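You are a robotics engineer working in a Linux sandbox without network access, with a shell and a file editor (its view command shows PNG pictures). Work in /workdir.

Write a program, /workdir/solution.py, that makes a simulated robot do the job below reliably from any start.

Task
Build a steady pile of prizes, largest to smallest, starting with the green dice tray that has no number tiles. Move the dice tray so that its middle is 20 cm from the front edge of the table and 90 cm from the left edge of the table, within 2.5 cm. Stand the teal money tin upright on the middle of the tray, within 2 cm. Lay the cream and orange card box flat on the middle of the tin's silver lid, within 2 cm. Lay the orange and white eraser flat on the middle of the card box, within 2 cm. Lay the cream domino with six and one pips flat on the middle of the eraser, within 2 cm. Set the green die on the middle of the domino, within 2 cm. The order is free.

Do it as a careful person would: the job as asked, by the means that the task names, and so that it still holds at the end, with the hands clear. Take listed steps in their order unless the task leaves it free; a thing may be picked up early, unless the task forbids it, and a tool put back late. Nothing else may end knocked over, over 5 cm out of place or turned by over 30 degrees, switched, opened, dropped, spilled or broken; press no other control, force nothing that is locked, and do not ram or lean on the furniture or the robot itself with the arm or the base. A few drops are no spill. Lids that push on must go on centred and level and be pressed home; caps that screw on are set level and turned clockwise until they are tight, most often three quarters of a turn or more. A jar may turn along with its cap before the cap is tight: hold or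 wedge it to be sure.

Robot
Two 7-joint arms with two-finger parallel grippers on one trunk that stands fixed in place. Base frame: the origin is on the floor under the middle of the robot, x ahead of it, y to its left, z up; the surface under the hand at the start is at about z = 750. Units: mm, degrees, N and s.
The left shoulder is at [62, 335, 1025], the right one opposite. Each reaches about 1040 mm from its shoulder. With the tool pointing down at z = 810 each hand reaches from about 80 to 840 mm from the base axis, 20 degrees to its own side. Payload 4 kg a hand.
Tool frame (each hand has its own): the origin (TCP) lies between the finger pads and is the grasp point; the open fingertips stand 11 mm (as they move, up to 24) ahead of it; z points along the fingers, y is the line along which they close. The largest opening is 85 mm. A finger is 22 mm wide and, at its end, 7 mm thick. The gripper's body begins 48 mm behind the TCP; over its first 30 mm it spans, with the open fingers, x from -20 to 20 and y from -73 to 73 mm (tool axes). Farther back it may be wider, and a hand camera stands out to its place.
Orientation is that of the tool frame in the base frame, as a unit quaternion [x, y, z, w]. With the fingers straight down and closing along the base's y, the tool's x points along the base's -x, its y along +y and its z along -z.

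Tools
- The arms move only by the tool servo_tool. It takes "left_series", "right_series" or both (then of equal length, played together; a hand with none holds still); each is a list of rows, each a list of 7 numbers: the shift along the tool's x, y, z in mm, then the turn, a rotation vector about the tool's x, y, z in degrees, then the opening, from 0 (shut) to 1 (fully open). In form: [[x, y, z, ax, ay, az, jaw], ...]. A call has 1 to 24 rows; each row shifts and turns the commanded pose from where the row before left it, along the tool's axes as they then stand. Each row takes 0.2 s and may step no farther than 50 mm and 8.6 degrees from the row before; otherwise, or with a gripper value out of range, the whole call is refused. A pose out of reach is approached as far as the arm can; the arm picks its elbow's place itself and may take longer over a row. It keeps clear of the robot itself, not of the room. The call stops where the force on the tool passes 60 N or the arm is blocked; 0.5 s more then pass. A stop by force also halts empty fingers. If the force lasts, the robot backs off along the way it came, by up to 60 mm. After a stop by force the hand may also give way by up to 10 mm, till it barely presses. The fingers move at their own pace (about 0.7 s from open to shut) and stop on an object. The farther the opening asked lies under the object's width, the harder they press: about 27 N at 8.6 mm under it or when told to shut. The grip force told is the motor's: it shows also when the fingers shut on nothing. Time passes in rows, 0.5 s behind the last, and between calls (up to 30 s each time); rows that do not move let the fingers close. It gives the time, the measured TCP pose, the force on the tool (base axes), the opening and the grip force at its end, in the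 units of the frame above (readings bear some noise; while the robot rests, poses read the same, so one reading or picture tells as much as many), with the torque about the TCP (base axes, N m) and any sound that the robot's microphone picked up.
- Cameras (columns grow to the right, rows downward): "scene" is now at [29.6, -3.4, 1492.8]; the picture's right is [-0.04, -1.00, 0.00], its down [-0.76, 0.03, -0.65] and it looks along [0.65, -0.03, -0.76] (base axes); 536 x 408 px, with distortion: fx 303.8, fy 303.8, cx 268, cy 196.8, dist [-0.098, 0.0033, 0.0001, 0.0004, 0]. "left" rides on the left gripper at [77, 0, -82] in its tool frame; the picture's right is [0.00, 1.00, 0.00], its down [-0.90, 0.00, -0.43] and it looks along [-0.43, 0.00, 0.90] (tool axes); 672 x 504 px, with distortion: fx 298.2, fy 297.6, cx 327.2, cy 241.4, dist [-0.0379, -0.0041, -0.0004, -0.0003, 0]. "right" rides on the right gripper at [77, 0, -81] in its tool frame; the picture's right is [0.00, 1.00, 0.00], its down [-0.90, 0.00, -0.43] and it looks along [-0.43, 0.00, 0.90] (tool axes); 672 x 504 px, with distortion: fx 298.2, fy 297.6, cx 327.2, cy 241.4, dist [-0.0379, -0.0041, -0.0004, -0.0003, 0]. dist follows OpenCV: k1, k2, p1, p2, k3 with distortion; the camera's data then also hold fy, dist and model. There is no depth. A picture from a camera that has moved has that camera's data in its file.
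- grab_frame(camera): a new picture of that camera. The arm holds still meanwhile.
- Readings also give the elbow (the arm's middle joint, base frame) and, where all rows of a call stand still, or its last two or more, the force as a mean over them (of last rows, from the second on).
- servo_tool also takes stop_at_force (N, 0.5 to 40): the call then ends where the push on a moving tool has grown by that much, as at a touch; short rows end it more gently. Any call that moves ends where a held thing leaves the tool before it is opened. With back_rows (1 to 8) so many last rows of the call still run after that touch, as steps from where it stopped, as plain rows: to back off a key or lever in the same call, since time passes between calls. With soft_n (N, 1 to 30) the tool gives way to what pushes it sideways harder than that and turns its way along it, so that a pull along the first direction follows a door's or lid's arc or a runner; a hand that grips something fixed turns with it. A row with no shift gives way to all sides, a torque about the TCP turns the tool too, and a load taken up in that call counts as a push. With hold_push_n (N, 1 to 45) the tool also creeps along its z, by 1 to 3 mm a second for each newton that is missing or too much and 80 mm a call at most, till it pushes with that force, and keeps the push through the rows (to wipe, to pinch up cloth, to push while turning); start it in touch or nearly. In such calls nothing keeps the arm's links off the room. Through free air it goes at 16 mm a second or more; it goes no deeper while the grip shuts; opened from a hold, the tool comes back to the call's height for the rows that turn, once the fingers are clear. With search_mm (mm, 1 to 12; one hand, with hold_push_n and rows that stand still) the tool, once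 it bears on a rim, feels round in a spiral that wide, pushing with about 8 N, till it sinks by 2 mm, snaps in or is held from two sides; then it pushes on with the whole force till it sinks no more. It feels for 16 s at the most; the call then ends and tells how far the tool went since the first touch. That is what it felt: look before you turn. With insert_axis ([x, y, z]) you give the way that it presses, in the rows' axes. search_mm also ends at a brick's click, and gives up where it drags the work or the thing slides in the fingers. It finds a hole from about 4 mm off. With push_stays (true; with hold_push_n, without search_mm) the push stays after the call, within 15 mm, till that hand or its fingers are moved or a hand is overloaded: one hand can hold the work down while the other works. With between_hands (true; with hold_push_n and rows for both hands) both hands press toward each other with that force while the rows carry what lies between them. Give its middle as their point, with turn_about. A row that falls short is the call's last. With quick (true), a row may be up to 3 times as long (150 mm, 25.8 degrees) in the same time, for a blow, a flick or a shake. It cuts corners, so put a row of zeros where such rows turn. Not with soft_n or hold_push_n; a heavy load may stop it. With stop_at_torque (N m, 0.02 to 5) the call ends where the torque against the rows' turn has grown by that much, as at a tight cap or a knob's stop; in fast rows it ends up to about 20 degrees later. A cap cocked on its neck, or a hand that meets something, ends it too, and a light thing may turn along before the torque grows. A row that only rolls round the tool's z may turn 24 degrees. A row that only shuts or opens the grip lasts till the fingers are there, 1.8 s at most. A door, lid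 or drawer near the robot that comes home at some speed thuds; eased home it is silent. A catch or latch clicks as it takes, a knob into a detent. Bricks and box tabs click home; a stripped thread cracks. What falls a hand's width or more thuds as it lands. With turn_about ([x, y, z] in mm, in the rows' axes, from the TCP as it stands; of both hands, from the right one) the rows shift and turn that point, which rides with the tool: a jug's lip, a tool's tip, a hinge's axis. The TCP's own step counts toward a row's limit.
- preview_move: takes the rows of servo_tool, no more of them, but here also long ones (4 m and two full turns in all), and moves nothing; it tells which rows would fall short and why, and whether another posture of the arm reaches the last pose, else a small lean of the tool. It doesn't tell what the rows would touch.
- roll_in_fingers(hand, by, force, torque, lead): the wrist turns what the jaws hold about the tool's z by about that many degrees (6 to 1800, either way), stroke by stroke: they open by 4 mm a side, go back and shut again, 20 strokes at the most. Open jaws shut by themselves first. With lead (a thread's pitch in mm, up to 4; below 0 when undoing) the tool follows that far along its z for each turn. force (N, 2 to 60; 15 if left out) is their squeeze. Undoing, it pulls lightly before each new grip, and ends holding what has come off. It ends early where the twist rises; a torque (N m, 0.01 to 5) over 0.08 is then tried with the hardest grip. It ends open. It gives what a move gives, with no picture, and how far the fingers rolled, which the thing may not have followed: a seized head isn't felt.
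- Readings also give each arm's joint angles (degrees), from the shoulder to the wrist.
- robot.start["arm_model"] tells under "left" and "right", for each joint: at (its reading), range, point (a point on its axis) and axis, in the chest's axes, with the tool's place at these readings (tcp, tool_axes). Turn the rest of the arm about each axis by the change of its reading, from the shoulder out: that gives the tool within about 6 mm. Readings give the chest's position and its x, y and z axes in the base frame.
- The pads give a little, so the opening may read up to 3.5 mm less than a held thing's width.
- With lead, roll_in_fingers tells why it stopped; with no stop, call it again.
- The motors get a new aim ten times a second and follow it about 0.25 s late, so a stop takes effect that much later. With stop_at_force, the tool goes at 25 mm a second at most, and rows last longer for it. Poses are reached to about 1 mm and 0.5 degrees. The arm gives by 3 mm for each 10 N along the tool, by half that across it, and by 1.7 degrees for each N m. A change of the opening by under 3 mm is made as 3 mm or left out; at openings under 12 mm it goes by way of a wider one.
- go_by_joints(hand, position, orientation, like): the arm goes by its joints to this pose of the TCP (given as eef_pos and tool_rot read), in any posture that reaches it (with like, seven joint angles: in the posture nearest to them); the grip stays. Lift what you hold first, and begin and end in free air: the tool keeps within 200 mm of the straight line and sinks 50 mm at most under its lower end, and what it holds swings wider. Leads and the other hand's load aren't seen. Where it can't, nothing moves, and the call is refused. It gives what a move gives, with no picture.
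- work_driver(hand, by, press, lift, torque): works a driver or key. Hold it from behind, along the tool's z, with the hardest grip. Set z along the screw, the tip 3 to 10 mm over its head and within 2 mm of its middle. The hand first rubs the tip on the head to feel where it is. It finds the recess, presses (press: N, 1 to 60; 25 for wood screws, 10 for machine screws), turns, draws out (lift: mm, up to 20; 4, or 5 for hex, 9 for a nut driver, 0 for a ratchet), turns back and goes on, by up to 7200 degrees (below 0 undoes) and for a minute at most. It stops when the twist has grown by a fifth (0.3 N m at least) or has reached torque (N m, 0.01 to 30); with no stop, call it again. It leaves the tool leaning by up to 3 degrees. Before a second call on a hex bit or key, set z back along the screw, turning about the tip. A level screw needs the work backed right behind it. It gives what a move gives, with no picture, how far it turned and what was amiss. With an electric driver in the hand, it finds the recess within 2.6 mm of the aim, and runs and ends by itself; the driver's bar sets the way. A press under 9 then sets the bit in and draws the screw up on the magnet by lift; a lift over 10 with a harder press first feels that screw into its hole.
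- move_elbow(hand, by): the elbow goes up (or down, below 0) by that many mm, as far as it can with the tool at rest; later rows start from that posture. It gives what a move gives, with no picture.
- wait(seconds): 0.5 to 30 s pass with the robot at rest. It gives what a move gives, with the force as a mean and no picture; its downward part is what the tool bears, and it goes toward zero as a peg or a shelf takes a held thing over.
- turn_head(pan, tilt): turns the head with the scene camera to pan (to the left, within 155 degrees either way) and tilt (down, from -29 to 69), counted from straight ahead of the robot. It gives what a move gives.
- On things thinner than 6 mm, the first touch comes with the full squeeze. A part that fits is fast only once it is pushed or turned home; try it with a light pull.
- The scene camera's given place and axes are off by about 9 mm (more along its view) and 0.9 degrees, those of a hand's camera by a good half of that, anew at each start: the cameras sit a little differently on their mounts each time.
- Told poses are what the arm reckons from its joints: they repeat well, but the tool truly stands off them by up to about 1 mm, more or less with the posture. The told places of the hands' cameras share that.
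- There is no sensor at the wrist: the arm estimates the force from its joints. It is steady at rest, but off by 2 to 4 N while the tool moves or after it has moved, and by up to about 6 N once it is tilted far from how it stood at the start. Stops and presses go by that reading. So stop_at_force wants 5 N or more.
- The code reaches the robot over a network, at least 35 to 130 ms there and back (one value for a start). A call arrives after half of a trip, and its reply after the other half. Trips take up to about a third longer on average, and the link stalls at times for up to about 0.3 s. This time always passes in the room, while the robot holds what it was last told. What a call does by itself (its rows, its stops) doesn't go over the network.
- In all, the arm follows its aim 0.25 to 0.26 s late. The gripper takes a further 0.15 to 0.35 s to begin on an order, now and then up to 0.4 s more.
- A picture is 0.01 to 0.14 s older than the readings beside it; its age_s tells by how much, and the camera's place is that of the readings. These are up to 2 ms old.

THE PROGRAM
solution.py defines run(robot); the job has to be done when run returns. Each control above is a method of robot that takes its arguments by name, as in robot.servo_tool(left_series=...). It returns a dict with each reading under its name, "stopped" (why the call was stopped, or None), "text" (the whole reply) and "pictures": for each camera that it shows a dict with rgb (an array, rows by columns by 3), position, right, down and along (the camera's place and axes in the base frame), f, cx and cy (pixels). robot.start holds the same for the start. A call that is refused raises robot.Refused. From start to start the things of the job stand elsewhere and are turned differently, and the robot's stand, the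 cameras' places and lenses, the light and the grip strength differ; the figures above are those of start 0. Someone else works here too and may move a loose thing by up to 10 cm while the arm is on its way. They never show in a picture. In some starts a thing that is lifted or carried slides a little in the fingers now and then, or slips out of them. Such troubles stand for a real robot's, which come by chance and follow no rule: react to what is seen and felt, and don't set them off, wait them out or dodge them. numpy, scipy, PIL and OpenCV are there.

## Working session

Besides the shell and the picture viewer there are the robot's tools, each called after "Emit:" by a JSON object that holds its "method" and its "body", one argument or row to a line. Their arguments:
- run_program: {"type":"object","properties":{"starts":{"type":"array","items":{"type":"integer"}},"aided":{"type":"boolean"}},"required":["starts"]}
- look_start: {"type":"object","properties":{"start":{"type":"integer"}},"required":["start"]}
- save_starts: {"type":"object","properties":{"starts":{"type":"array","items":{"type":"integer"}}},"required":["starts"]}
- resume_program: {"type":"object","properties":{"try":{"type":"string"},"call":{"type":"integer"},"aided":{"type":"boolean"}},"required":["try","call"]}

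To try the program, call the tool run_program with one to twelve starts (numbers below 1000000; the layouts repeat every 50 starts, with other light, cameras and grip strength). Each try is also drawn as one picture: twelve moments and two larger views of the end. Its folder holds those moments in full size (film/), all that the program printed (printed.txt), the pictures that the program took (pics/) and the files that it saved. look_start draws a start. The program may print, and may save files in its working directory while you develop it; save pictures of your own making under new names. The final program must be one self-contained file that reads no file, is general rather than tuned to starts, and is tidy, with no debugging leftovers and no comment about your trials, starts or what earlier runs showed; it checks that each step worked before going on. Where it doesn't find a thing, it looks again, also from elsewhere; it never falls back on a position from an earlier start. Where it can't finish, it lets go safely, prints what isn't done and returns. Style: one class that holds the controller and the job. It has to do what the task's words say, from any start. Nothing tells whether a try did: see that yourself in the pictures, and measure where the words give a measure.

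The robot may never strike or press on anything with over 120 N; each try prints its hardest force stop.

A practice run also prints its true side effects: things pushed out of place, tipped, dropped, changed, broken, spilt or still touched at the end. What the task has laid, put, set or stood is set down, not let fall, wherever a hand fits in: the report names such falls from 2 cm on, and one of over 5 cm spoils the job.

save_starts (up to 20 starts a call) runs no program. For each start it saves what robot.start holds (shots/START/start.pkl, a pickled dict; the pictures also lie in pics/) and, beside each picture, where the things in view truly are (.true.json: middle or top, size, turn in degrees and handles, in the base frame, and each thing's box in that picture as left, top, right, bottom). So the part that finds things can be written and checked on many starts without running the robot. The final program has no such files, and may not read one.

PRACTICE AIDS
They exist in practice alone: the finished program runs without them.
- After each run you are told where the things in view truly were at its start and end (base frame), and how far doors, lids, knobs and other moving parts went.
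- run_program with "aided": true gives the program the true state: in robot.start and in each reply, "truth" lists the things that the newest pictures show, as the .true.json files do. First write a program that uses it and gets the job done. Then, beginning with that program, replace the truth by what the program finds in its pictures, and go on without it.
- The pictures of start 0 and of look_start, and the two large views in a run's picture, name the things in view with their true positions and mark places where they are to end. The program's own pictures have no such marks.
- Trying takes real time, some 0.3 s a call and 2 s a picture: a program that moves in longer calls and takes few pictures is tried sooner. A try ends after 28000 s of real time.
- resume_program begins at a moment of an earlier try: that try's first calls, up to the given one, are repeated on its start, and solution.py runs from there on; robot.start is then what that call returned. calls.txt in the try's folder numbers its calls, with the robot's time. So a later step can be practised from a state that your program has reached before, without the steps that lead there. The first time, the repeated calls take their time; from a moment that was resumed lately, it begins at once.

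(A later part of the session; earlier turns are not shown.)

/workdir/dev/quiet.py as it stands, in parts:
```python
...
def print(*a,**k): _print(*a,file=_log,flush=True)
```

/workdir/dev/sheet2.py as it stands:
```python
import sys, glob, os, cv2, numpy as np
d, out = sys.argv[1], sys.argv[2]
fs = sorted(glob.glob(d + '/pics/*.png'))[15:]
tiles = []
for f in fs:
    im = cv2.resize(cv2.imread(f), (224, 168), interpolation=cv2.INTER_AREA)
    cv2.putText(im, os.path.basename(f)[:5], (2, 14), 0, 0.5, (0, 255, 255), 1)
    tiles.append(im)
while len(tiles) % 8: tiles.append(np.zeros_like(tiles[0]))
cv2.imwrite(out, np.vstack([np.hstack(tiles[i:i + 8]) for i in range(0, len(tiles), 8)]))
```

```bash
cd /workdir; cp dev/main.py solution.py; cp dev/main.py dev/main_v8.py; md5sum solution.py; python3 -m pyflakes solution.py 2>&1 | head; awk 'length>120' solution.py | wc -l; grep -n "open(\|truth\|pickle\|import os" solution.py; sed -n '/def slide/,/def still_there/p' solution.py; python3 - <<'EOF'
import random, os, re
used={int(re.search(r'start(\d+)',d).group(1)) for d in os.listdir('runs') if 'start' in d}
lay=random.sample(range(50),24)
st=[50*random.randrange(100,19000)+l for l in lay]
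assert not used&set(st); print(st[:12]); print(st[12:])
EOF
```

```text
0677137aa092ca70dda253328ed6befd  solution.py
python3.13: No module named pyflakes
0
    def slide(self, prize, press):
        """Presses the shut fingers on the prize's top and draws it along."""
        hand = press.hand
        self.make_room_for(hand)
        rise = self.stature(prize) - prize.size[2]
        if not (self.travel(hand, self.raised(self.grasp_pose(prize, prize.place, press), rise + HOVER))
                and (prize.upset or self.still_there(prize, press, 10))):
            return
        self.set_gap(hand, 0)
        pose = self.grasp_pose(prize, prize.place, press)
        blocked = self.feel(hand, self.raised(pose, rise + 12), step=4, force=8)
        top = prize.size[2] + self.pose(hand)[0][2] - pose[0][2]
        on_end = blocked and prize.upset and abs(top - max(prize.size)) < 5
        if on_end or (not blocked and self.feel(hand, self.raised(pose, -12), step=1.2, force=5)):
            start, axes = self.pose(hand)
            way = np.linspace(start, start + (press.target - press.source)[:3] * [1, 1, 0], 20)
            self.command(self.robot.servo_tool, **self.series(hand, [(position, axes) for position in way]),
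                         hold_push_n=7, insert_axis=(-axes[2]).tolist())
        self.paint(self.heights, prize, prize.place, TABLE_Z, 5)
        self.release(press)

    def still_there(self, prize, grasp, leeway):
[614719, 336963, 255966, 697918, 706305, 389245, 72401, 596094, 740267, 317937, 445458, 929960]
[605598, 551197, 717340, 924676, 578599, 520277, 407789, 762682, 729372, 738583, 276935, 400130]
```

Emit:
{"method": "run_program", "body": {
  "starts": [614719,336963,255966,697918,706305,389245,72401,596094,740267,317937,445458,929960]
}}

```text
start 614719: the program ran to its end; ended at 521 s after 279 calls; force stops 0; side effects: none; picture: runs/047_start614719/film.png
truly, at the start (base frame, mm): dice tray middle [685.0, 235.0, 769.0], turned -90.0 degrees; table front top [565.0, 0.0, 750.0], turned -90.0 degrees; money tin middle [661.0, -434.0, 793.0], turned -90.0 degrees; dice tray top [685.0, 235.0, 756.0], turned -92.0 degrees; card box middle [878.0, -205.0, 760.0], turned -90.0 degrees; money tin lid middle [661.0, -434.0, 835.0], turned -90.0 degrees; eraser middle [838.0, -43.0, 756.0], turned -90.0 degrees; domino middle [981.0, 180.0, 754.0], turned -90.0 degrees
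truly, at the end (base frame, mm): dice tray middle [616.0, 1.0, 769.0], turned -90.0 degrees; table front top [565.0, 0.0, 750.0], turned -90.0 degrees; money tin middle [615.0, 0.0, 799.0], turned -90.0 degrees; dice tray top [616.0, 1.0, 756.0], turned -92.0 degrees; card box middle [615.0, 2.0, 857.0], turned -90.0 degrees; money tin lid middle [615.0, 0.0, 841.0], turned -90.0 degrees; eraser middle [614.0, 2.0, 872.0], turned -90.0 degrees; domino middle [614.0, 3.0, 882.0], turned -91.0 degrees; green die middle [613.0, 1.0, 894.0], turned -91.0 degrees; dice tower middle [630.0, -660.0, 865.0], turned -90.0 degrees
truly, parts that move: card box tongue turns from 0 (shut) to 95 (open) degrees: -7.1 at the start, -7.1 to -6.2 on the way, -6.2 at the end; card box flap turns from 0 (shut) to 90 (open) degrees: 38.8 at the start, 38.8 to 39.6 on the way, 39.6 at the end; paper drawer slides from 0 (shut) to 300 (open) mm: 0 at the start, 0 to 0 on the way, 0 at the end; card box left tab turns from 90 (shut) to 95 (open) degrees: 80 at the start, 80 to 80 on the way, 80 at the end; dice cage turns from 0 (shut) to 180 (open) degrees: 0 at the start, 0 to 0 on the way, 0 at the end; card box right tab turns from 90 (shut) to 95 (open) degrees: 80 at the start, 80 to 80 on the way, 80 at the end; dice drawer slides from 0 (shut) to 300 (open) mm: 0 at the start, 0 to 0 on the way, 0 at the end; folded card leaf turns from -50 (shut) to 120 (open) degrees: 0.6 at the start, 0.6 to 0.6 on the way, 0.6 at the end
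The pile is built.

start 336963: the program ran to its end; ended at 405 s after 210 calls; force stops 0; side effects: none; picture: runs/047_start336963/film.png
truly, at the start (base frame, mm): dice tray middle [468.0, 505.0, 769.0], turned -90.0 degrees; table front top [465.0, 0.0, 750.0], turned -90.0 degrees; money tin middle [395.0, -334.0, 793.0], turned -90.0 degrees; dice tray top [468.0, 505.0, 756.0], turned -92.0 degrees; card box middle [745.0, -316.0, 760.0], turned -90.0 degrees; money tin lid middle [395.0, -334.0, 835.0], turned -90.0 degrees; eraser middle [666.0, -76.0, 756.0], turned -90.0 degrees; domino middle [751.0, 113.0, 754.0], turned -90.0 degrees; green die middle [845.0, -126.0, 758.0], turned -167.0 degrees; card box tongue middle [694.0, -316.0, 769.0], turned to -7.1 degrees (shut 0.0, open 95.0); card box left tab middle [699.0, -288.0, 760.0], turned to 80.0 degrees (shut 90.0, open 95.0); card box flap middle [693.0, -316.0, 758.0], turned to 38.8 degrees (shut 0.0, open 90.0)
truly, at the end (base frame, mm): dice tray middle [518.0, 2.0, 769.0], turned -90.0 degrees; table front top [465.0, 0.0, 750.0], turned -90.0 degrees; money tin middle [517.0, 3.0, 799.0], turned -90.0 degrees; dice tray top [518.0, 2.0, 756.0], turned -92.0 degrees; card box middle [518.0, 1.0, 857.0], turned -90.0 degrees; money tin lid middle [517.0, 3.0, 841.0], turned -90.0 degrees; eraser middle [517.0, -1.0, 872.0], turned -90.0 degrees; domino middle [518.0, -1.0, 882.0], turned -90.0 degrees; green die middle [517.0, -2.0, 894.0], turned 180.0 degrees; dice tower middle [530.0, -660.0, 865.0], turned -90.0 degrees; white die middle [635.0, 645.0, 758.0], turned -40.0 degrees
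truly, parts that move: card box tongue turns from 0 (shut) to 95 (open) degrees: -7.1 at the start, -7.1 to -6.1 on the way, -6.1 at the end; card box left tab turns from 90 (shut) to 95 (open) degrees: 80 at the start, 80 to 80 on the way, 80 at the end; card box flap turns from 0 (shut) to 90 (open) degrees: 38.8 at the start, 38.8 to 39.4 on the way, 39.4 at the end; dice cage turns from 0 (shut) to 180 (open) degrees: 0 at the start, 0 to 0 on the way, 0 at the end; number nine tile turns from 0 (shut) to 118 (open) degrees: -0 at the start, -0 to -0 on the way, -0 at the end; number eight tile turns from 0 (shut) to 118 (open) degrees: -0 at the start, -0 to -0 on the way, -0 at the end; number seven tile turns from 0 (shut) to 118 (open) degrees: -0 at the start, -0 to -0 on the way, -0 at the end; folded card leaf turns from -50 (shut) to 120 (open) degrees: 0.6 at the start, 0.6 to 0.6 on the way, 0.6 at the end
The pile is built.

start 255966: the program ran to its end; ended at 452 s after 230 calls; force stops 0; side effects: none; picture: runs/047_start255966/film.png
truly, at the start (base frame, mm): dice tray middle [541.0, 231.0, 769.0], turned -90.0 degrees; table front top [465.0, 50.0, 750.0], turned -90.0 degrees; money tin middle [418.0, -332.0, 793.0], turned -90.0 degrees; dice tray top [541.0, 231.0, 756.0], turned -92.0 degrees; card box middle [873.0, -254.0, 760.0], turned -90.0 degrees; money tin lid middle [418.0, -332.0, 835.0], turned -90.0 degrees; eraser middle [945.0, 154.0, 756.0], turned -90.0 degrees; domino middle [721.0, 154.0, 754.0], turned -90.0 degrees; green die middle [656.0, -172.0, 758.0], turned -141.0 degrees; pen cap middle [800.0, 174.0, 756.0], turned 77.0 degrees; folded card leaf middle [801.0, 203.0, 764.0],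 turned to 0.6 degrees (shut -50.0, open 120.0); blue die middle [811.0, 77.0, 759.0], turned -83.0 degrees; blue die middle [812.0, 58.0, 759.0], turned -86.0 degrees; folded card middle [808.0, 201.0, 750.0], turned -104.0 degrees; black sketch pen middle [809.0, 231.0, 755.0], turned 77.0 degrees; dice tower middle [530.0, -610.0, 865.0], turned -90.0 degrees
truly, at the end (base frame, mm): dice tray middle [520.0, 46.0, 769.0], turned -90.0 degrees; table front top [465.0, 50.0, 750.0], turned -90.0 degrees; money tin middle [521.0, 46.0, 799.0], turned -90.0 degrees; dice tray top [520.0, 46.0, 756.0], turned -92.0 degrees; card box middle [521.0, 46.0, 857.0], turned -90.0 degrees; money tin lid middle [521.0, 46.0, 841.0], turned -90.0 degrees; eraser middle [520.0, 46.0, 872.0], turned -90.0 degrees; domino middle [522.0, 47.0, 882.0], turned -90.0 degrees; green die middle [522.0, 47.0, 894.0], turned 180.0 degrees; dice tower middle [530.0, -610.0, 865.0], turned -90.0 degrees; score pad middle [450.0, -762.0, 754.0], turned -93.0 degrees
truly, parts that move: folded card leaf turns from -50 (shut) to 120 (open) degrees: 0.6 at the start, 0.6 to 0.6 on the way, 0.6 at the end; card box tongue turns from 0 (shut) to 95 (open) degrees: -7.1 at the start, -7.1 to -6.1 on the way, -6.1 at the end; paper drawer slides from 0 (shut) to 300 (open) mm: 0 at the start, 0 to 0 on the way, 0 at the end; dice cage turns from 0 (shut) to 180 (open) degrees: 0 at the start, 0 to 0 on the way, 0 at the end; card box flap turns from 0 (shut) to 90 (open) degrees: 38.8 at the start, 38.8 to 39.1 on the way, 39.1 at the end; card box left tab turns from 90 (shut) to 95 (open) degrees: 80 at the start, 80 to 80 on the way, 80 at the end; number nine tile turns from 0 (shut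) to 118 (open) degrees: -0 at the start, -0 to -0 on the way, -0 at the end; number eight tile turns from 0 (shut) to 118 (open) degrees: -0 at the start, -0 to -0 on the way, -0 at the end
The pile is built.

start 697918: the program ran to its end; ended at 395 s after 209 calls; force stops 0; side effects: none; picture: runs/047_start697918/film.png
truly, at the start (base frame, mm): dice tray middle [628.0, 431.0, 769.0], turned -90.0 degrees; table front top [515.0, 0.0, 750.0], turned -90.0 degrees; money tin middle [529.0, -365.0, 793.0], turned -90.0 degrees; dice tray top [628.0, 431.0, 756.0], turned -92.0 degrees; card box middle [648.0, -384.0, 760.0], turned -90.0 degrees; money tin lid middle [529.0, -365.0, 835.0], turned -90.0 degrees; eraser middle [827.0, -107.0, 756.0], turned -90.0 degrees; domino middle [970.0, 224.0, 754.0], turned -90.0 degrees; green die middle [837.0, -239.0, 758.0], turned 56.0 degrees; folded card leaf middle [851.0, 153.0, 764.0], turned to 0.6 degrees (shut -50.0, open 120.0); pen cap middle [850.0, 124.0, 756.0], turned 77.0 degrees; black sketch pen middle [859.0, 181.0, 755.0], turned 77.0 degrees
truly, at the end (base frame, mm): dice tray middle [566.0, 4.0, 769.0], turned -90.0 degrees; table front top [515.0, 0.0, 750.0], turned -90.0 degrees; money tin middle [566.0, 5.0, 799.0], turned -90.0 degrees; dice tray top [566.0, 4.0, 756.0], turned -92.0 degrees; card box middle [568.0, 6.0, 857.0], turned -90.0 degrees; money tin lid middle [566.0, 5.0, 841.0], turned -90.0 degrees; eraser middle [568.0, 6.0, 872.0], turned -90.0 degrees; domino middle [567.0, 6.0, 882.0], turned -91.0 degrees; green die middle [568.0, 8.0, 894.0], turned 89.0 degrees; dice tower middle [580.0, -660.0, 865.0], turned -90.0 degrees
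truly, parts that move: folded card leaf turns from -50 (shut) to 120 (open) degrees: 0.6 at the start, 0.6 to 0.6 on the way, 0.6 at the end; card box tongue turns from 0 (shut) to 95 (open) degrees: -7.1 at the start, -7.1 to -6.2 on the way, -6.2 at the end; card box flap turns from 0 (shut) to 90 (open) degrees: 38.8 at the start, 38.8 to 39.2 on the way, 39.2 at the end; dice cage turns from 0 (shut) to 180 (open) degrees: 0 at the start, 0 to 0 on the way, 0 at the end; paper drawer slides from 0 (shut) to 300 (open) mm: 0 at the start, 0 to 0 on the way, 0 at the end; card box left tab turns from 90 (shut) to 95 (open) degrees: 80 at the start, 80 to 80 on the way, 80 at the end; number nine tile turns from 0 (shut) to 118 (open) degrees: -0 at the start, -0 to -0 on the way, -0 at the end; number eight tile turns from 0 (shut) to 118 (open) degrees: -0 at the start, -0 to -0 on the way, -0 at the end
The pile is built.

start 706305: the program ran to its end; ended at 441 s after 229 calls; force stops 0; side effects: none; picture: runs/047_start706305/film.png
truly, at the start (base frame, mm): dice tray middle [442.0, 478.0, 769.0], turned -90.0 degrees; table front top [465.0, 50.0, 750.0], turned -90.0 degrees; money tin middle [385.0, -233.0, 793.0], turned -90.0 degrees; dice tray top [442.0, 478.0, 756.0], turned -92.0 degrees; card box middle [597.0, -273.0, 760.0], turned -90.0 degrees; money tin lid middle [385.0, -233.0, 835.0], turned -90.0 degrees; eraser middle [792.0, -63.0, 756.0], turned -90.0 degrees; domino middle [924.0, 191.0, 754.0], turned -90.0 degrees; green die middle [669.0, -152.0, 758.0], turned 45.0 degrees; card box tongue middle [546.0, -273.0, 769.0], turned to -7.1 degrees (shut 0.0, open 95.0); card box left tab middle [551.0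, -245.0, 760.0], turned to 80.0 degrees (shut 90.0, open 95.0); card box flap middle [545.0, -273.0, 758.0], turned to 38.8 degrees (shut 0.0, open 90.0); folded card leaf middle [801.0, 203.0, 764.0], turned to 0.6 degrees (shut -50.0, open 120.0); pen cap middle [800.0, 174.0, 756.0], turned 77.0 degrees; folded card middle [808.0, 201.0, 750.0], turned -104.0 degrees; black sketch pen middle [809.0, 231.0, 755.0], turned 77.0 degrees
truly, at the end (base frame, mm): dice tray middle [519.0, 50.0, 769.0], turned -90.0 degrees; table front top [465.0, 50.0, 750.0], turned -90.0 degrees; money tin middle [521.0, 49.0, 799.0], turned -90.0 degrees; dice tray top [519.0, 50.0, 756.0], turned -92.0 degrees; card box middle [522.0, 49.0, 857.0], turned -90.0 degrees; money tin lid middle [521.0, 49.0, 841.0], turned -90.0 degrees; eraser middle [521.0, 46.0, 872.0], turned -90.0 degrees; domino middle [519.0, 46.0, 882.0], turned -92.0 degrees; green die middle [522.0, 44.0, 894.0], turned 89.0 degrees; dice tower middle [530.0, -610.0, 865.0], turned -90.0 degrees; score pad middle [450.0, -762.0, 754.0], turned -93.0 degrees
truly, parts that move: card box tongue turns from 0 (shut) to 95 (open) degrees: -7.1 at the start, -7.1 to -6.2 on the way, -6.2 at the end; card box left tab turns from 90 (shut) to 95 (open) degrees: 80 at the start, 80 to 80 on the way, 80 at the end; card box flap turns from 0 (shut) to 90 (open) degrees: 38.8 at the start, 38.8 to 39.2 on the way, 39.2 at the end; folded card leaf turns from -50 (shut) to 120 (open) degrees: 0.6 at the start, 0.6 to 0.6 on the way, 0.6 at the end; dice cage turns from 0 (shut) to 180 (open) degrees: 0 at the start, 0 to 0 on the way, 0 at the end; number nine tile turns from 0 (shut) to 118 (open) degrees: -0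 at the start, -0 to -0 on the way, -0 at the end; number eight tile turns from 0 (shut) to 118 (open) degrees: -0 at the start, -0 to -0 on the way, -0 at the end; dice drawer slides from 0 (shut) to 300 (open) mm: 0 at the start, 0 to 0 on the way, 0 at the end
The pile is built.

start 389245: the program ran to its end; ended at 442 s after 241 calls; force stops 0; side effects: none; picture: runs/047_start389245/film.png
truly, at the start (base frame, mm): dice tray middle [548.0, 235.0, 769.0], turned -90.0 degrees; table front top [565.0, 0.0, 750.0], turned -90.0 degrees; money tin middle [615.0, -312.0, 793.0], turned -90.0 degrees; dice tray top [548.0, 235.0, 756.0], turned -92.0 degrees; card box middle [901.0, -411.0, 760.0], turned -90.0 degrees; money tin lid middle [615.0, -312.0, 835.0], turned -90.0 degrees; eraser middle [885.0, -148.0, 756.0], turned -90.0 degrees; domino middle [763.0, 321.0, 754.0], turned -90.0 degrees; green die middle [991.0, -125.0, 758.0], turned 98.0 degrees
truly, at the end (base frame, mm): dice tray middle [617.0, 0.0, 769.0], turned -90.0 degrees; table front top [565.0, 0.0, 750.0], turned -90.0 degrees; money tin middle [618.0, 1.0, 799.0], turned -90.0 degrees; dice tray top [617.0, 0.0, 756.0], turned -92.0 degrees; card box middle [618.0, 3.0, 857.0], turned -90.0 degrees; money tin lid middle [618.0, 1.0, 841.0], turned -90.0 degrees; eraser middle [617.0, 2.0, 872.0], turned -89.0 degrees; domino middle [620.0, 3.0, 882.0], turned -89.0 degrees; green die middle [621.0, 3.0, 894.0], turned 92.0 degrees; dice tower middle [630.0, -660.0, 865.0], turned -90.0 degrees
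truly, parts that move: card box tongue turns from 0 (shut) to 95 (open) degrees: -7.1 at the start, -7.1 to -6.1 on the way, -6.1 at the end; card box flap turns from 0 (shut) to 90 (open) degrees: 38.8 at the start, 38.8 to 39.5 on the way, 39.5 at the end; paper drawer slides from 0 (shut) to 300 (open) mm: 0 at the start, 0 to 0 on the way, 0 at the end; dice cage turns from 0 (shut) to 180 (open) degrees: 0 at the start, 0 to 0 on the way, 0 at the end; folded card leaf turns from -50 (shut) to 120 (open) degrees: 0.6 at the start, 0.6 to 0.6 on the way, 0.6 at the end; dice drawer slides from 0 (shut) to 300 (open) mm: 0 at the start, 0 to 0 on the way, 0 at the end; card box left tab turns from 90 (shut) to 95 (open) degrees: 80 at the start, 80 to 80 on the way, 80 at the end
The pile is built.

start 72401: the program ran to its end; ended at 491 s after 258 calls; force stops 0; side effects: none; picture: runs/047_start72401/film.png
truly, at the start (base frame, mm): dice tray middle [496.0, 367.0, 769.0], turned -90.0 degrees; table front top [565.0, 50.0, 750.0], turned -90.0 degrees; money tin middle [645.0, -242.0, 793.0], turned -90.0 degrees; dice tray top [496.0, 367.0, 756.0], turned -92.0 degrees; card box middle [717.0, -380.0, 760.0], turned -90.0 degrees; money tin lid middle [645.0, -242.0, 835.0], turned -90.0 degrees; eraser middle [953.0, 148.0, 756.0], turned -90.0 degrees; domino middle [968.0, 268.0, 754.0], turned -90.0 degrees; green die middle [841.0, -250.0, 758.0], turned -99.0 degrees; card box tongue middle [667.0, -380.0, 769.0], turned to -7.1 degrees (shut 0.0, open 95.0)
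truly, at the end (base frame, mm): dice tray middle [616.0, 48.0, 769.0], turned -90.0 degrees; table front top [565.0, 50.0, 750.0], turned -90.0 degrees; money tin middle [617.0, 48.0, 799.0], turned -90.0 degrees; dice tray top [616.0, 48.0, 756.0], turned -92.0 degrees; card box middle [617.0, 48.0, 857.0], turned -90.0 degrees; money tin lid middle [617.0, 48.0, 841.0], turned -90.0 degrees; eraser middle [616.0, 46.0, 872.0], turned -91.0 degrees; domino middle [617.0, 46.0, 882.0], turned -92.0 degrees; green die middle [617.0, 44.0, 894.0], turned -93.0 degrees; dice tower middle [630.0, -610.0, 865.0], turned -90.0 degrees
truly, parts that move: card box tongue turns from 0 (shut) to 95 (open) degrees: -7.1 at the start, -7.1 to -6.2 on the way, -6.2 at the end; dice cage turns from 0 (shut) to 180 (open) degrees: 0 at the start, 0 to 0 on the way, 0 at the end; paper drawer slides from 0 (shut) to 300 (open) mm: 0 at the start, 0 to 0 on the way, 0 at the end; card box flap turns from 0 (shut) to 90 (open) degrees: 38.8 at the start, 38.8 to 39.2 on the way, 39.2 at the end; dice drawer slides from 0 (shut) to 300 (open) mm: 0 at the start, 0 to 0 on the way, 0 at the end; folded card leaf turns from -50 (shut) to 120 (open) degrees: 0.6 at the start, 0.6 to 0.6 on the way, 0.6 at the end; card box left tab turns from 90 (shut) to 95 (open) degrees: 80 at the start, 80 to 80 on the way, 80 at the end
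The pile is built.

start 596094: the program ran to its end; ended at 439 s after 236 calls; force stops 0; side effects: none; picture: runs/047_start596094/film.png
truly, at the start (base frame, mm): dice tray middle [497.0, 210.0, 769.0], turned -90.0 degrees; table front top [465.0, 0.0, 750.0], turned -90.0 degrees; money tin middle [475.0, -438.0, 793.0], turned -90.0 degrees; dice tray top [497.0, 210.0, 756.0], turned -92.0 degrees; card box middle [804.0, -326.0, 760.0], turned -90.0 degrees; money tin lid middle [475.0, -438.0, 835.0], turned -90.0 degrees; eraser middle [802.0, -203.0, 756.0], turned -90.0 degrees; domino middle [894.0, 167.0, 754.0], turned -90.0 degrees; green die middle [758.0, -49.0, 758.0], turned -157.0 degrees; card box tongue middle [753.0, -326.0, 769.0], turned to -7.1 degrees (shut 0.0, open 95.0); card box flap middle [752.0, -326.0, 758.0], turned to 38.8 degrees (shut 0.0, open 90.0); card box left tab middle [758.0, -298.0, 760.0], turned to 80.0 degrees (shut 90.0, open 95.0); dice tower middle [530.0, -660.0, 865.0], turned -90.0 degrees
truly, at the end (base frame, mm): dice tray middle [518.0, 2.0, 769.0], turned -90.0 degrees; table front top [465.0, 0.0, 750.0], turned -90.0 degrees; money tin middle [518.0, 2.0, 799.0], turned -90.0 degrees; dice tray top [518.0, 2.0, 756.0], turned -92.0 degrees; card box middle [519.0, 1.0, 857.0], turned -90.0 degrees; money tin lid middle [518.0, 2.0, 841.0], turned -90.0 degrees; eraser middle [520.0, 0.0, 872.0], turned -90.0 degrees; domino middle [521.0, 1.0, 882.0], turned -90.0 degrees; green die middle [521.0, -1.0, 894.0], turned 179.0 degrees; dice tower middle [530.0, -660.0, 865.0], turned -90.0 degrees; white die middle [635.0, 645.0, 758.0], turned -40.0 degrees
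truly, parts that move: card box tongue turns from 0 (shut) to 95 (open) degrees: -7.1 at the start, -7.4 to -6.6 on the way, -6.6 at the end; card box flap turns from 0 (shut) to 90 (open) degrees: 38.8 at the start, 38.8 to 43.7 on the way, 43.2 at the end; card box left tab turns from 90 (shut) to 95 (open) degrees: 80 at the start, 80 to 80 on the way, 80 at the end; dice cage turns from 0 (shut) to 180 (open) degrees: 0 at the start, 0 to 0 on the way, 0 at the end; number nine tile turns from 0 (shut) to 118 (open) degrees: -0 at the start, -0 to -0 on the way, -0 at the end; number eight tile turns from 0 (shut) to 118 (open) degrees: -0 at the start, -0 to -0 on the way, -0 at the end; number seven tile turns from 0 (shut) to 118 (open) degrees: -0 at the start, -0 to -0 on the way, -0 at the end; number six tile turns from 0 (shut) to 118 (open) degrees: -0 at the start, -0 to -0 on the way, -0 at the end
The pile is built.

start 740267: the program ran to its end; ended at 388 s after 210 calls; force stops 0; side effects: none; picture: runs/047_start740267/film.png
truly, at the start (base frame, mm): dice tray middle [474.0, 218.0, 769.0], turned -90.0 degrees; table front top [515.0, 50.0, 750.0], turned -90.0 degrees; money tin middle [607.0, -188.0, 793.0], turned -90.0 degrees; dice tray top [474.0, 218.0, 756.0], turned -92.0 degrees; card box middle [907.0, -253.0, 760.0], turned -90.0 degrees; money tin lid middle [607.0, -188.0, 835.0], turned -90.0 degrees; eraser middle [842.0, -139.0, 756.0], turned -90.0 degrees; domino middle [692.0, 296.0, 754.0], turned -90.0 degrees; green die middle [909.0, -98.0, 758.0], turned -147.0 degrees; card box tongue middle [857.0, -253.0, 769.0], turned to -7.1 degrees (shut 0.0, open 95.0); folded card leaf middle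 [851.0, 203.0, 764.0], turned to 0.6 degrees (shut -50.0, open 120.0); card box flap middle [855.0, -253.0, 758.0], turned to 38.8 degrees (shut 0.0, open 90.0); pen cap middle [850.0, 174.0, 756.0], turned 77.0 degrees; black sketch pen middle [859.0, 231.0, 755.0], turned 77.0 degrees; folded card middle [858.0, 201.0, 750.0], turned -104.0 degrees
truly, at the end (base frame, mm): dice tray middle [565.0, 51.0, 769.0], turned -90.0 degrees; table front top [515.0, 50.0, 750.0], turned -90.0 degrees; money tin middle [567.0, 53.0, 799.0], turned -90.0 degrees; dice tray top [565.0, 51.0, 756.0], turned -92.0 degrees; card box middle [569.0, 55.0, 857.0], turned -90.0 degrees; money tin lid middle [567.0, 53.0, 841.0], turned -90.0 degrees; eraser middle [570.0, 57.0, 872.0], turned -91.0 degrees; domino middle [570.0, 58.0, 882.0], turned -90.0 degrees; green die middle [571.0, 61.0, 894.0], turned 180.0 degrees; dice tower middle [580.0, -610.0, 865.0], turned -90.0 degrees
truly, parts that move: card box tongue turns from 0 (shut) to 95 (open) degrees: -7.1 at the start, -7.1 to -6.1 on the way, -6.1 at the end; folded card leaf turns from -50 (shut) to 120 (open) degrees: 0.6 at the start, 0.6 to 0.6 on the way, 0.6 at the end; card box flap turns from 0 (shut) to 90 (open) degrees: 38.8 at the start, 38.8 to 39.4 on the way, 39.4 at the end; dice cage turns from 0 (shut) to 180 (open) degrees: 0 at the start, 0 to 0 on the way, 0 at the end; paper drawer slides from 0 (shut) to 300 (open) mm: 0 at the start, 0 to 0 on the way, 0 at the end; number nine tile turns from 0 (shut) to 118 (open) degrees: -0 at the start, -0 to -0 on the way, -0 at the end; dice drawer slides from 0 (shut) to 300 (open) mm: 0 at the start, 0 to 0 on the way, 0 at the end; card box left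 tab turns from 90 (shut) to 95 (open) degrees: 80 at the start, 80 to 80 on the way, 80 at the end
The pile is built.

start 317937: the program ran to its end; ended at 435 s after 234 calls; force stops 0; side effects: none; picture: runs/047_start317937/film.png
truly, at the start (base frame, mm): dice tray middle [534.0, 455.0, 769.0], turned -90.0 degrees; table front top [465.0, 0.0, 750.0], turned -90.0 degrees; money tin middle [447.0, -240.0, 793.0], turned -90.0 degrees; dice tray top [534.0, 455.0, 756.0], turned -92.0 degrees; card box middle [818.0, -395.0, 760.0], turned -90.0 degrees; money tin lid middle [447.0, -240.0, 835.0], turned -90.0 degrees; eraser middle [633.0, 178.0, 756.0], turned -90.0 degrees; domino middle [890.0, 164.0, 754.0], turned -90.0 degrees; green die middle [685.0, -382.0, 758.0], turned -8.0 degrees; card box left tab middle [772.0, -367.0, 760.0], turned to 80.0 degrees (shut 90.0, open 95.0); card box tongue middle [767.0, -395.0, 769.0], turned to -7.1 degrees (shut 0.0, open 95.0); folded card leaf middle [801.0, 153.0, 764.0], turned to 0.6 degrees (shut -50.0, open 120.0); card box flap middle [766.0, -395.0, 758.0], turned to 38.8 degrees (shut 0.0, open 90.0); black sketch pen middle [809.0, 181.0, 755.0], turned 77.0 degrees; pen cap middle [800.0, 124.0, 756.0], turned 77.0 degrees; folded card middle [808.0, 151.0, 750.0], turned -104.0 degrees
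truly, at the end (base frame, mm): dice tray middle [518.0, 2.0, 769.0], turned -90.0 degrees; table front top [465.0, 0.0, 750.0], turned -90.0 degrees; money tin middle [517.0, 6.0, 799.0], turned -90.0 degrees; dice tray top [518.0, 2.0, 756.0], turned -92.0 degrees; card box middle [517.0, 7.0, 857.0], turned -90.0 degrees; money tin lid middle [517.0, 6.0, 841.0], turned -90.0 degrees; eraser middle [516.0, 7.0, 872.0], turned -90.0 degrees; domino middle [516.0, 10.0, 882.0], turned -90.0 degrees; green die middle [516.0, 11.0, 894.0], turned 1.0 degrees; dice tower middle [530.0, -660.0, 865.0], turned -90.0 degrees; white die middle [635.0, 645.0, 758.0], turned -40.0 degrees
truly, parts that move: card box left tab turns from 90 (shut) to 95 (open) degrees: 80 at the start, 80 to 80 on the way, 80 at the end; card box tongue turns from 0 (shut) to 95 (open) degrees: -7.1 at the start, -7.1 to -6.1 on the way, -6.1 at the end; folded card leaf turns from -50 (shut) to 120 (open) degrees: 0.6 at the start, 0.6 to 0.6 on the way, 0.6 at the end; card box flap turns from 0 (shut) to 90 (open) degrees: 38.8 at the start, 38.8 to 39.2 on the way, 39.2 at the end; dice cage turns from 0 (shut) to 180 (open) degrees: 0 at the start, 0 to 0 on the way, 0 at the end; number nine tile turns from 0 (shut) to 118 (open) degrees: -0 at the start, -0 to -0 on the way, -0 at the end; number eight tile turns from 0 (shut) to 118 (open) degrees: -0 at the start, -0 to -0 on the way, -0 at the end; number seven tile turns from 0 (shut) to 118 (open) degrees: -0 at the start, -0 to -0 on the way, -0 at the end
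The pile is built.

start 445458: the program ran to its end; ended at 400 s after 211 calls; force stops 0; side effects: none; picture: runs/047_start445458/film.png
truly, at the start (base frame, mm): dice tray middle [550.0, 421.0, 769.0], turned -90.0 degrees; table front top [515.0, 50.0, 750.0], turned -90.0 degrees; money tin middle [457.0, -179.0, 793.0], turned -90.0 degrees; dice tray top [550.0, 421.0, 756.0], turned -92.0 degrees; card box middle [731.0, -151.0, 760.0], turned -90.0 degrees; money tin lid middle [457.0, -179.0, 835.0], turned -90.0 degrees; eraser middle [817.0, -37.0, 756.0], turned -90.0 degrees; domino middle [819.0, 248.0, 754.0], turned -90.0 degrees; green die middle [916.0, -199.0, 758.0], turned -19.0 degrees; card box tongue middle [681.0, -151.0, 769.0], turned to -7.1 degrees (shut 0.0, open 95.0); card box flap middle [679.0, -151.0, 758.0], turned to 38.8 degrees (shut 0.0, open 90.0); card box left tab middle [685.0, -123.0, 760.0], turned to 80.0 degrees (shut 90.0, open 95.0)
truly, at the end (base frame, mm): dice tray middle [565.0, 50.0, 769.0], turned -90.0 degrees; table front top [515.0, 50.0, 750.0], turned -90.0 degrees; money tin middle [565.0, 53.0, 799.0], turned -90.0 degrees; dice tray top [565.0, 50.0, 756.0], turned -92.0 degrees; card box middle [566.0, 52.0, 857.0], turned -90.0 degrees; money tin lid middle [565.0, 53.0, 841.0], turned -90.0 degrees; eraser middle [566.0, 51.0, 872.0], turned -90.0 degrees; domino middle [567.0, 50.0, 882.0], turned -90.0 degrees; green die middle [565.0, 51.0, 894.0], turned 0.0 degrees; dice tower middle [580.0, -610.0, 865.0], turned -90.0 degrees
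truly, parts that move: card box tongue turns from 0 (shut) to 95 (open) degrees: -7.1 at the start, -7.1 to -6.3 on the way, -6.3 at the end; card box flap turns from 0 (shut) to 90 (open) degrees: 38.8 at the start, 38.8 to 39.2 on the way, 39.2 at the end; card box left tab turns from 90 (shut) to 95 (open) degrees: 80 at the start, 80 to 80 on the way, 80 at the end; dice cage turns from 0 (shut) to 180 (open) degrees: 0 at the start, 0 to 0 on the way, 0 at the end; card box right tab turns from 90 (shut) to 95 (open) degrees: 80 at the start, 80 to 80 on the way, 80 at the end; folded card leaf turns from -50 (shut) to 120 (open) degrees: 0.6 at the start, 0.6 to 0.6 on the way, 0.6 at the end; number nine tile turns from 0 (shut) to 118 (open) degrees: -0 at the start, -0 to -0 on the way, -0 at the end; dice drawer slides from 0 (shut) to 300 (open) mm: 0 at the start, 0 to 0 on the way, 0 at the end
The pile is built.

start 929960: the program ran to its end; ended at 411 s after 214 calls; force stops 0; side effects: none; picture: runs/047_start929960/film.png
truly, at the start (base frame, mm): dice tray middle [421.0, 547.0, 769.0], turned -90.0 degrees; table front top [465.0, 50.0, 750.0], turned -90.0 degrees; money tin middle [488.0, -403.0, 793.0], turned -90.0 degrees; dice tray top [421.0, 547.0, 756.0], turned -92.0 degrees; card box middle [772.0, -84.0, 760.0], turned -90.0 degrees; money tin lid middle [488.0, -403.0, 835.0], turned -90.0 degrees; eraser middle [666.0, 176.0, 756.0], turned -90.0 degrees; domino middle [749.0, 367.0, 754.0], turned -90.0 degrees; green die middle [795.0, -243.0, 758.0], turned -64.0 degrees; card box tongue middle [722.0, -84.0, 769.0], turned to -7.1 degrees (shut 0.0, open 95.0); card box flap middle [720.0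, -84.0, 758.0], turned to 38.8 degrees (shut 0.0, open 90.0); card box left tab middle [726.0, -56.0, 760.0], turned to 80.0 degrees (shut 90.0, open 95.0); folded card leaf middle [801.0, 203.0, 764.0], turned to 0.6 degrees (shut -50.0, open 120.0); pen cap middle [800.0, 174.0, 756.0], turned 77.0 degrees; black sketch pen middle [809.0, 231.0, 755.0], turned 77.0 degrees; folded card middle [808.0, 201.0, 750.0], turned -104.0 degrees
truly, at the end (base frame, mm): dice tray middle [519.0, 51.0, 769.0], turned -90.0 degrees; table front top [465.0, 50.0, 750.0], turned -90.0 degrees; money tin middle [519.0, 51.0, 799.0], turned -90.0 degrees; dice tray top [519.0, 51.0, 756.0], turned -92.0 degrees; card box middle [518.0, 52.0, 857.0], turned -90.0 degrees; money tin lid middle [519.0, 51.0, 841.0], turned -90.0 degrees; eraser middle [521.0, 50.0, 872.0], turned -90.0 degrees; domino middle [521.0, 51.0, 882.0], turned -91.0 degrees; green die middle [519.0, 52.0, 894.0], turned -90.0 degrees; dice tower middle [530.0, -610.0, 865.0], turned -90.0 degrees; score pad middle [450.0, -762.0, 754.0], turned -93.0 degrees
truly, parts that move: card box tongue turns from 0 (shut) to 95 (open) degrees: -7.1 at the start, -7.1 to -6.3 on the way, -6.3 at the end; card box flap turns from 0 (shut) to 90 (open) degrees: 38.8 at the start, 38.8 to 39.1 on the way, 39.1 at the end; card box left tab turns from 90 (shut) to 95 (open) degrees: 80 at the start, 80 to 80 on the way, 80 at the end; folded card leaf turns from -50 (shut) to 120 (open) degrees: 0.6 at the start, 0.6 to 0.6 on the way, 0.6 at the end; dice cage turns from 0 (shut) to 180 (open) degrees: 0 at the start, 0 to 0 on the way, 0 at the end; number nine tile turns from 0 (shut) to 118 (open) degrees: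 -0 at the start, -0 to -0 on the way, -0 at the end; dice drawer slides from 0 (shut) to 300 (open) mm: 0 at the start, 0 to 0 on the way, 0 at the end; paper drawer slides from 0 (shut) to 300 (open) mm: 0 at the start, 0 to 0 on the way, 0 at the end
The pile is built.
```

```bash
cd /workdir; md5sum solution.py runs/047_start614719/solution.py; python3 - <<'EOF'
import glob
for t in sorted(glob.glob('runs/047_start*')):
    L=[l.split() for l in open(f'{t}/calls.txt')]
    if len(L)<220: 
        print('==',t,len(L),'grasps',sum(l[3]=='preview_move' for l in L)); continue
    print('==',t,len(L))
    prev=0; line=''
    for l in L:
        n=int(l[0]); tt=float(l[1]); c=l[3]
        if n>44:
            if c=='preview_move': print(line); line=f'[{n}]V '
            elif c=='servo_tool': line+=f'{tt-prev:.1f} '
            elif c=='grab_frame': line+='P '
            elif c=='go_by_joints': line+='g '
        prev=tt
    print(line)
EOF
python3 dev/sheet2.py runs/047_start614719 /tmp/a.png
```

```text
0677137aa092ca70dda253328ed6befd  solution.py
0677137aa092ca70dda253328ed6befd  runs/047_start614719/solution.py
== runs/047_start255966 230
g 1.6 
[47]V P 2.3 2.2 P 4.9 P 2.1 1.2 2.6 4.1 1.2 2.0 1.9 1.8 g 0.8 P 4.2 g g P g 1.3 
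[76]V P 1.3 2.4 P 5.8 P 1.8 1.2 5.4 4.3 1.2 2.0 1.6 g P g 1.0 P 2.1 g 1.9 
[103]V P 1.3 2.2 P 3.7 P 1.6 1.2 3.4 3.4 4.3 1.2 2.0 1.4 g P g g 1.2 P 15.1 g 2.5 P 1.9 4.0 4.5 4.5 0.8 2.2 2.6 1.6 g 1.6 P 1.6 g P g 2.5 
[152]V P 1.2 2.3 P 2.8 P 1.8 1.2 3.2 3.1 4.2 1.4 2.0 1.1 g P g 1.0 P 4.3 g 1.8 
[180]V P 1.7 2.4 P 2.7 P 1.9 1.2 4.1 4.2 1.4 2.0 1.1 1.2 g P g 1.0 P 2.3 g g 2.2 
[209]V P 1.5 2.4 P 3.0 P 1.5 1.4 4.4 4.4 1.4 2.0 0.8 1.6 g P g 
== runs/047_start317937 234
g 1.6 
[47]V P 2.3 2.4 P 4.7 P 2.2 1.5 3.5 3.3 4.5 1.3 2.0 1.9 1.5 g 0.8 P 4.3 g 0.9 P g g 1.7 
[78]V P 1.2 2.1 P 5.7 P 1.6 1.2 4.1 3.9 1.2 1.9 1.6 g P g 1.0 P 1.8 g 1.9 
[105]V P 1.2 2.3 P 3.6 P 2.3 1.2 3.6 3.6 4.2 1.2 2.0 1.3 g P g 1.0 P 3.5 g g 1.7 
[134]V P 1.2 2.3 P 2.9 P 1.5 2.7 3.4 4.4 1.3 2.0 1.0 g P g 1.0 P 3.1 g 2.0 
[161]V P 1.7 2.1 P 1.4 1.9 1.8 1.1 g 1.4 P 2.0 g P g 2.6 
[182]V P 1.7 2.4 P 2.6 P 1.8 1.2 3.5 3.6 4.4 1.3 2.0 1.0 1.3 g P g g 1.4 P 1.4 g 1.8 
[212]V P 1.5 2.3 P 2.9 P 1.5 1.1 3.4 3.3 4.4 1.1 2.0 0.8 1.5 g P g 
== runs/047_start336963 210 grasps 6
== runs/047_start389245 241
g 1.7 
[47]V P 2.1 2.4 P 4.7 P 2.1 1.3 3.3 3.8 1.2 1.9 1.8 1.5 g 0.7 P 4.0 g g 1.0 P g 1.3 
[77]V P 1.1 2.2 P 5.8 P 1.6 1.1 4.7 3.8 1.1 2.0 1.7 g P 7.7 g 2.1 P 2.8 g 1.9 
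[105]V P 1.1 2.4 P 3.5 P 1.7 1.4 3.5 3.6 3.6 1.2 1.9 1.2 g P g 0.9 P 3.1 g 2.0 
[133]V P 1.0 2.4 P 2.7 P 1.7 1.2 4.5 4.4 1.1 2.0 0.9 g P g g 0.9 P 2.1 g 1.8 
[161]V P 1.8 2.3 P 2.8 P 2.2 1.2 5.1 3.7 1.1 1.8 1.4 1.9 1.0 1.1 g P g g 1.6 P 2.5 g 2.9 
[192]V P 1.7 3.1 P 2.8 P 1.5 1.2 3.5 4.4 1.1 2.0 1.9 1.6 g 0.9 P 1.8 g P g 1.9 
[220]V P 1.5 2.1 P 2.9 P 1.5 1.1 4.3 4.5 1.2 2.7 0.9 1.5 g P g 
== runs/047_start445458 211 grasps 6
== runs/047_start596094 236

[45]V P 2.4 2.2 P 4.8 P 2.2 1.3 3.0 4.4 1.4 2.1 1.8 1.8 g 0.9 P 4.1 g g 0.8 P 1.4 g 1.8 
[76]V P 1.3 2.4 P 5.8 P 1.9 1.2 3.5 3.4 4.4 1.2 2.0 1.6 g P g 0.8 P 2.4 g 1.9 
[104]V P 1.2 2.4 P 3.6 P 1.6 1.3 3.3 1.2 2.1 1.4 g 0.9 P 2.4 g P g 2.0 
[130]V P 1.3 2.2 P 3.6 P 1.6 2.0 3.5 4.2 1.5 2.0 1.2 g P g 1.0 P 2.4 g 1.8 
[157]V P 1.3 2.4 P 2.8 P 1.8 1.2 5.2 4.1 1.3 2.0 1.1 g P g g 1.0 P 3.0 g 2.5 
[185]V P 1.9 2.3 P 2.8 P 1.9 1.2 3.3 3.3 4.6 1.4 2.0 1.1 1.2 g P g 1.0 P 2.2 g g 2.2 
[215]V P 1.5 2.5 P 2.9 P 1.5 1.2 4.3 4.3 1.2 2.0 0.9 1.6 g P g 
== runs/047_start614719 279
1.7 
[46]V P 2.2 2.2 P 4.8 P 2.3 2.0 3.4 4.2 1.3 2.0 1.8 1.6 g 0.8 P 4.2 g g 0.8 P 1.4 g 1.9 
[77]V P 1.3 2.5 P 5.8 P 1.7 1.3 3.4 3.4 3.8 1.2 2.2 1.7 g P g 1.2 P 2.4 g 1.9 
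[105]V P 1.3 2.4 P 3.5 P 1.7 1.3 4.8 3.9 1.4 2.1 1.2 g P g 1.0 P 3.6 g 2.0 
[132]V P 2.4 g 1.0 P 3.2 g P g 1.9 
[146]V P 1.2 2.2 P 2.8 P 1.7 1.4 4.1 4.5 1.2 2.0 1.1 g P g g 1.4 P 2.8 g 2.9 
[174]V P 2.5 2.4 P 2.7 P 1.9 1.8 3.9 4.3 1.4 2.2 2.0 1.3 g 1.0 P 4.0 g P g 1.8 
[202]V P 2.1 2.3 P 2.7 P 1.9 1.2 2.1 1.4 2.1 1.4 1.3 g 1.1 P 4.4 g P g 2.6 
[229]V P 2.5 2.4 P 2.7 P 2.0 1.6 3.9 4.4 1.2 2.0 1.0 1.3 g P g 1.0 P 2.5 g g 2.0 
[258]V P 1.7 2.4 P 3.0 P 1.5 1.4 4.4 4.7 1.2 2.0 1.0 1.7 g P g 
== runs/047_start697918 209 grasps 6
== runs/047_start706305 229
g 1.6 
[47]V P 2.2 2.4 P 1.7 2.0 1.9 1.6 g 1.2 P 1.8 g 1.8 
[65]V P 2.4 2.5 P 4.8 P 2.2 2.1 3.6 3.7 4.0 1.2 2.0 2.0 1.6 g 0.8 P 4.7 g 1.0 P g g 1.8 
[96]V P 1.3 2.2 P 5.8 P 1.7 2.2 4.4 4.0 1.3 2.0 1.7 g P g 0.8 P 1.7 g 1.8 
[123]V P 1.5 2.4 P 3.7 P 2.0 1.3 4.8 4.1 1.4 2.1 1.2 g P g 1.0 P 3.5 g 1.8 
[150]V P 1.2 2.3 P 2.8 P 1.8 1.2 4.7 4.1 1.4 2.0 1.1 g P g g 1.0 P 3.1 g 2.8 
[178]V P 1.9 2.5 P 2.8 P 1.9 1.2 3.3 3.2 4.5 1.4 2.0 1.0 1.3 g P g 1.1 P 2.2 g g 2.2 
[208]V P 1.6 2.4 P 2.9 P 1.5 1.3 4.2 4.8 1.2 2.0 0.9 1.6 g P g 
== runs/047_start72401 258
g 1.5 
[47]V P 2.1 2.3 P 4.7 P 2.2 1.7 4.4 4.0 1.2 1.9 1.8 1.9 g 0.7 P 4.1 g g P g 1.4 
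[76]V P 1.2 2.3 P 5.8 P 1.8 1.2 4.3 3.8 1.2 1.9 1.6 g P 7.6 g 1.4 P 2.2 g 2.1 
[104]V P 1.1 2.4 P 3.5 P 1.6 1.1 3.4 3.3 4.0 1.2 2.1 1.1 g P g g 1.1 P 15.3 g 1.9 P 1.9 3.2 3.9 4.5 0.7 2.0 2.2 1.7 g 1.1 P 1.7 g P g 2.3 
[153]V P 1.1 2.3 P 2.7 P 1.8 1.7 4.0 4.2 1.1 2.0 1.9 g 1.1 P 3.1 g P g 1.7 
[180]V P 1.0 2.4 P 2.6 P 1.7 1.2 4.1 4.3 1.2 1.9 1.0 g P g 1.3 P 2.6 g 2.2 
[207]V P 1.6 2.2 P 2.6 P 1.8 1.6 3.1 3.2 4.3 1.3 2.0 0.9 1.2 g P g g 1.3 P 1.6 g 1.7 
[237]V P 1.6 2.4 P 2.8 P 1.7 1.1 5.4 4.6 1.1 1.9 0.8 1.3 g P g 
== runs/047_start740267 210 grasps 6
== runs/047_start929960 214 grasps 6
```

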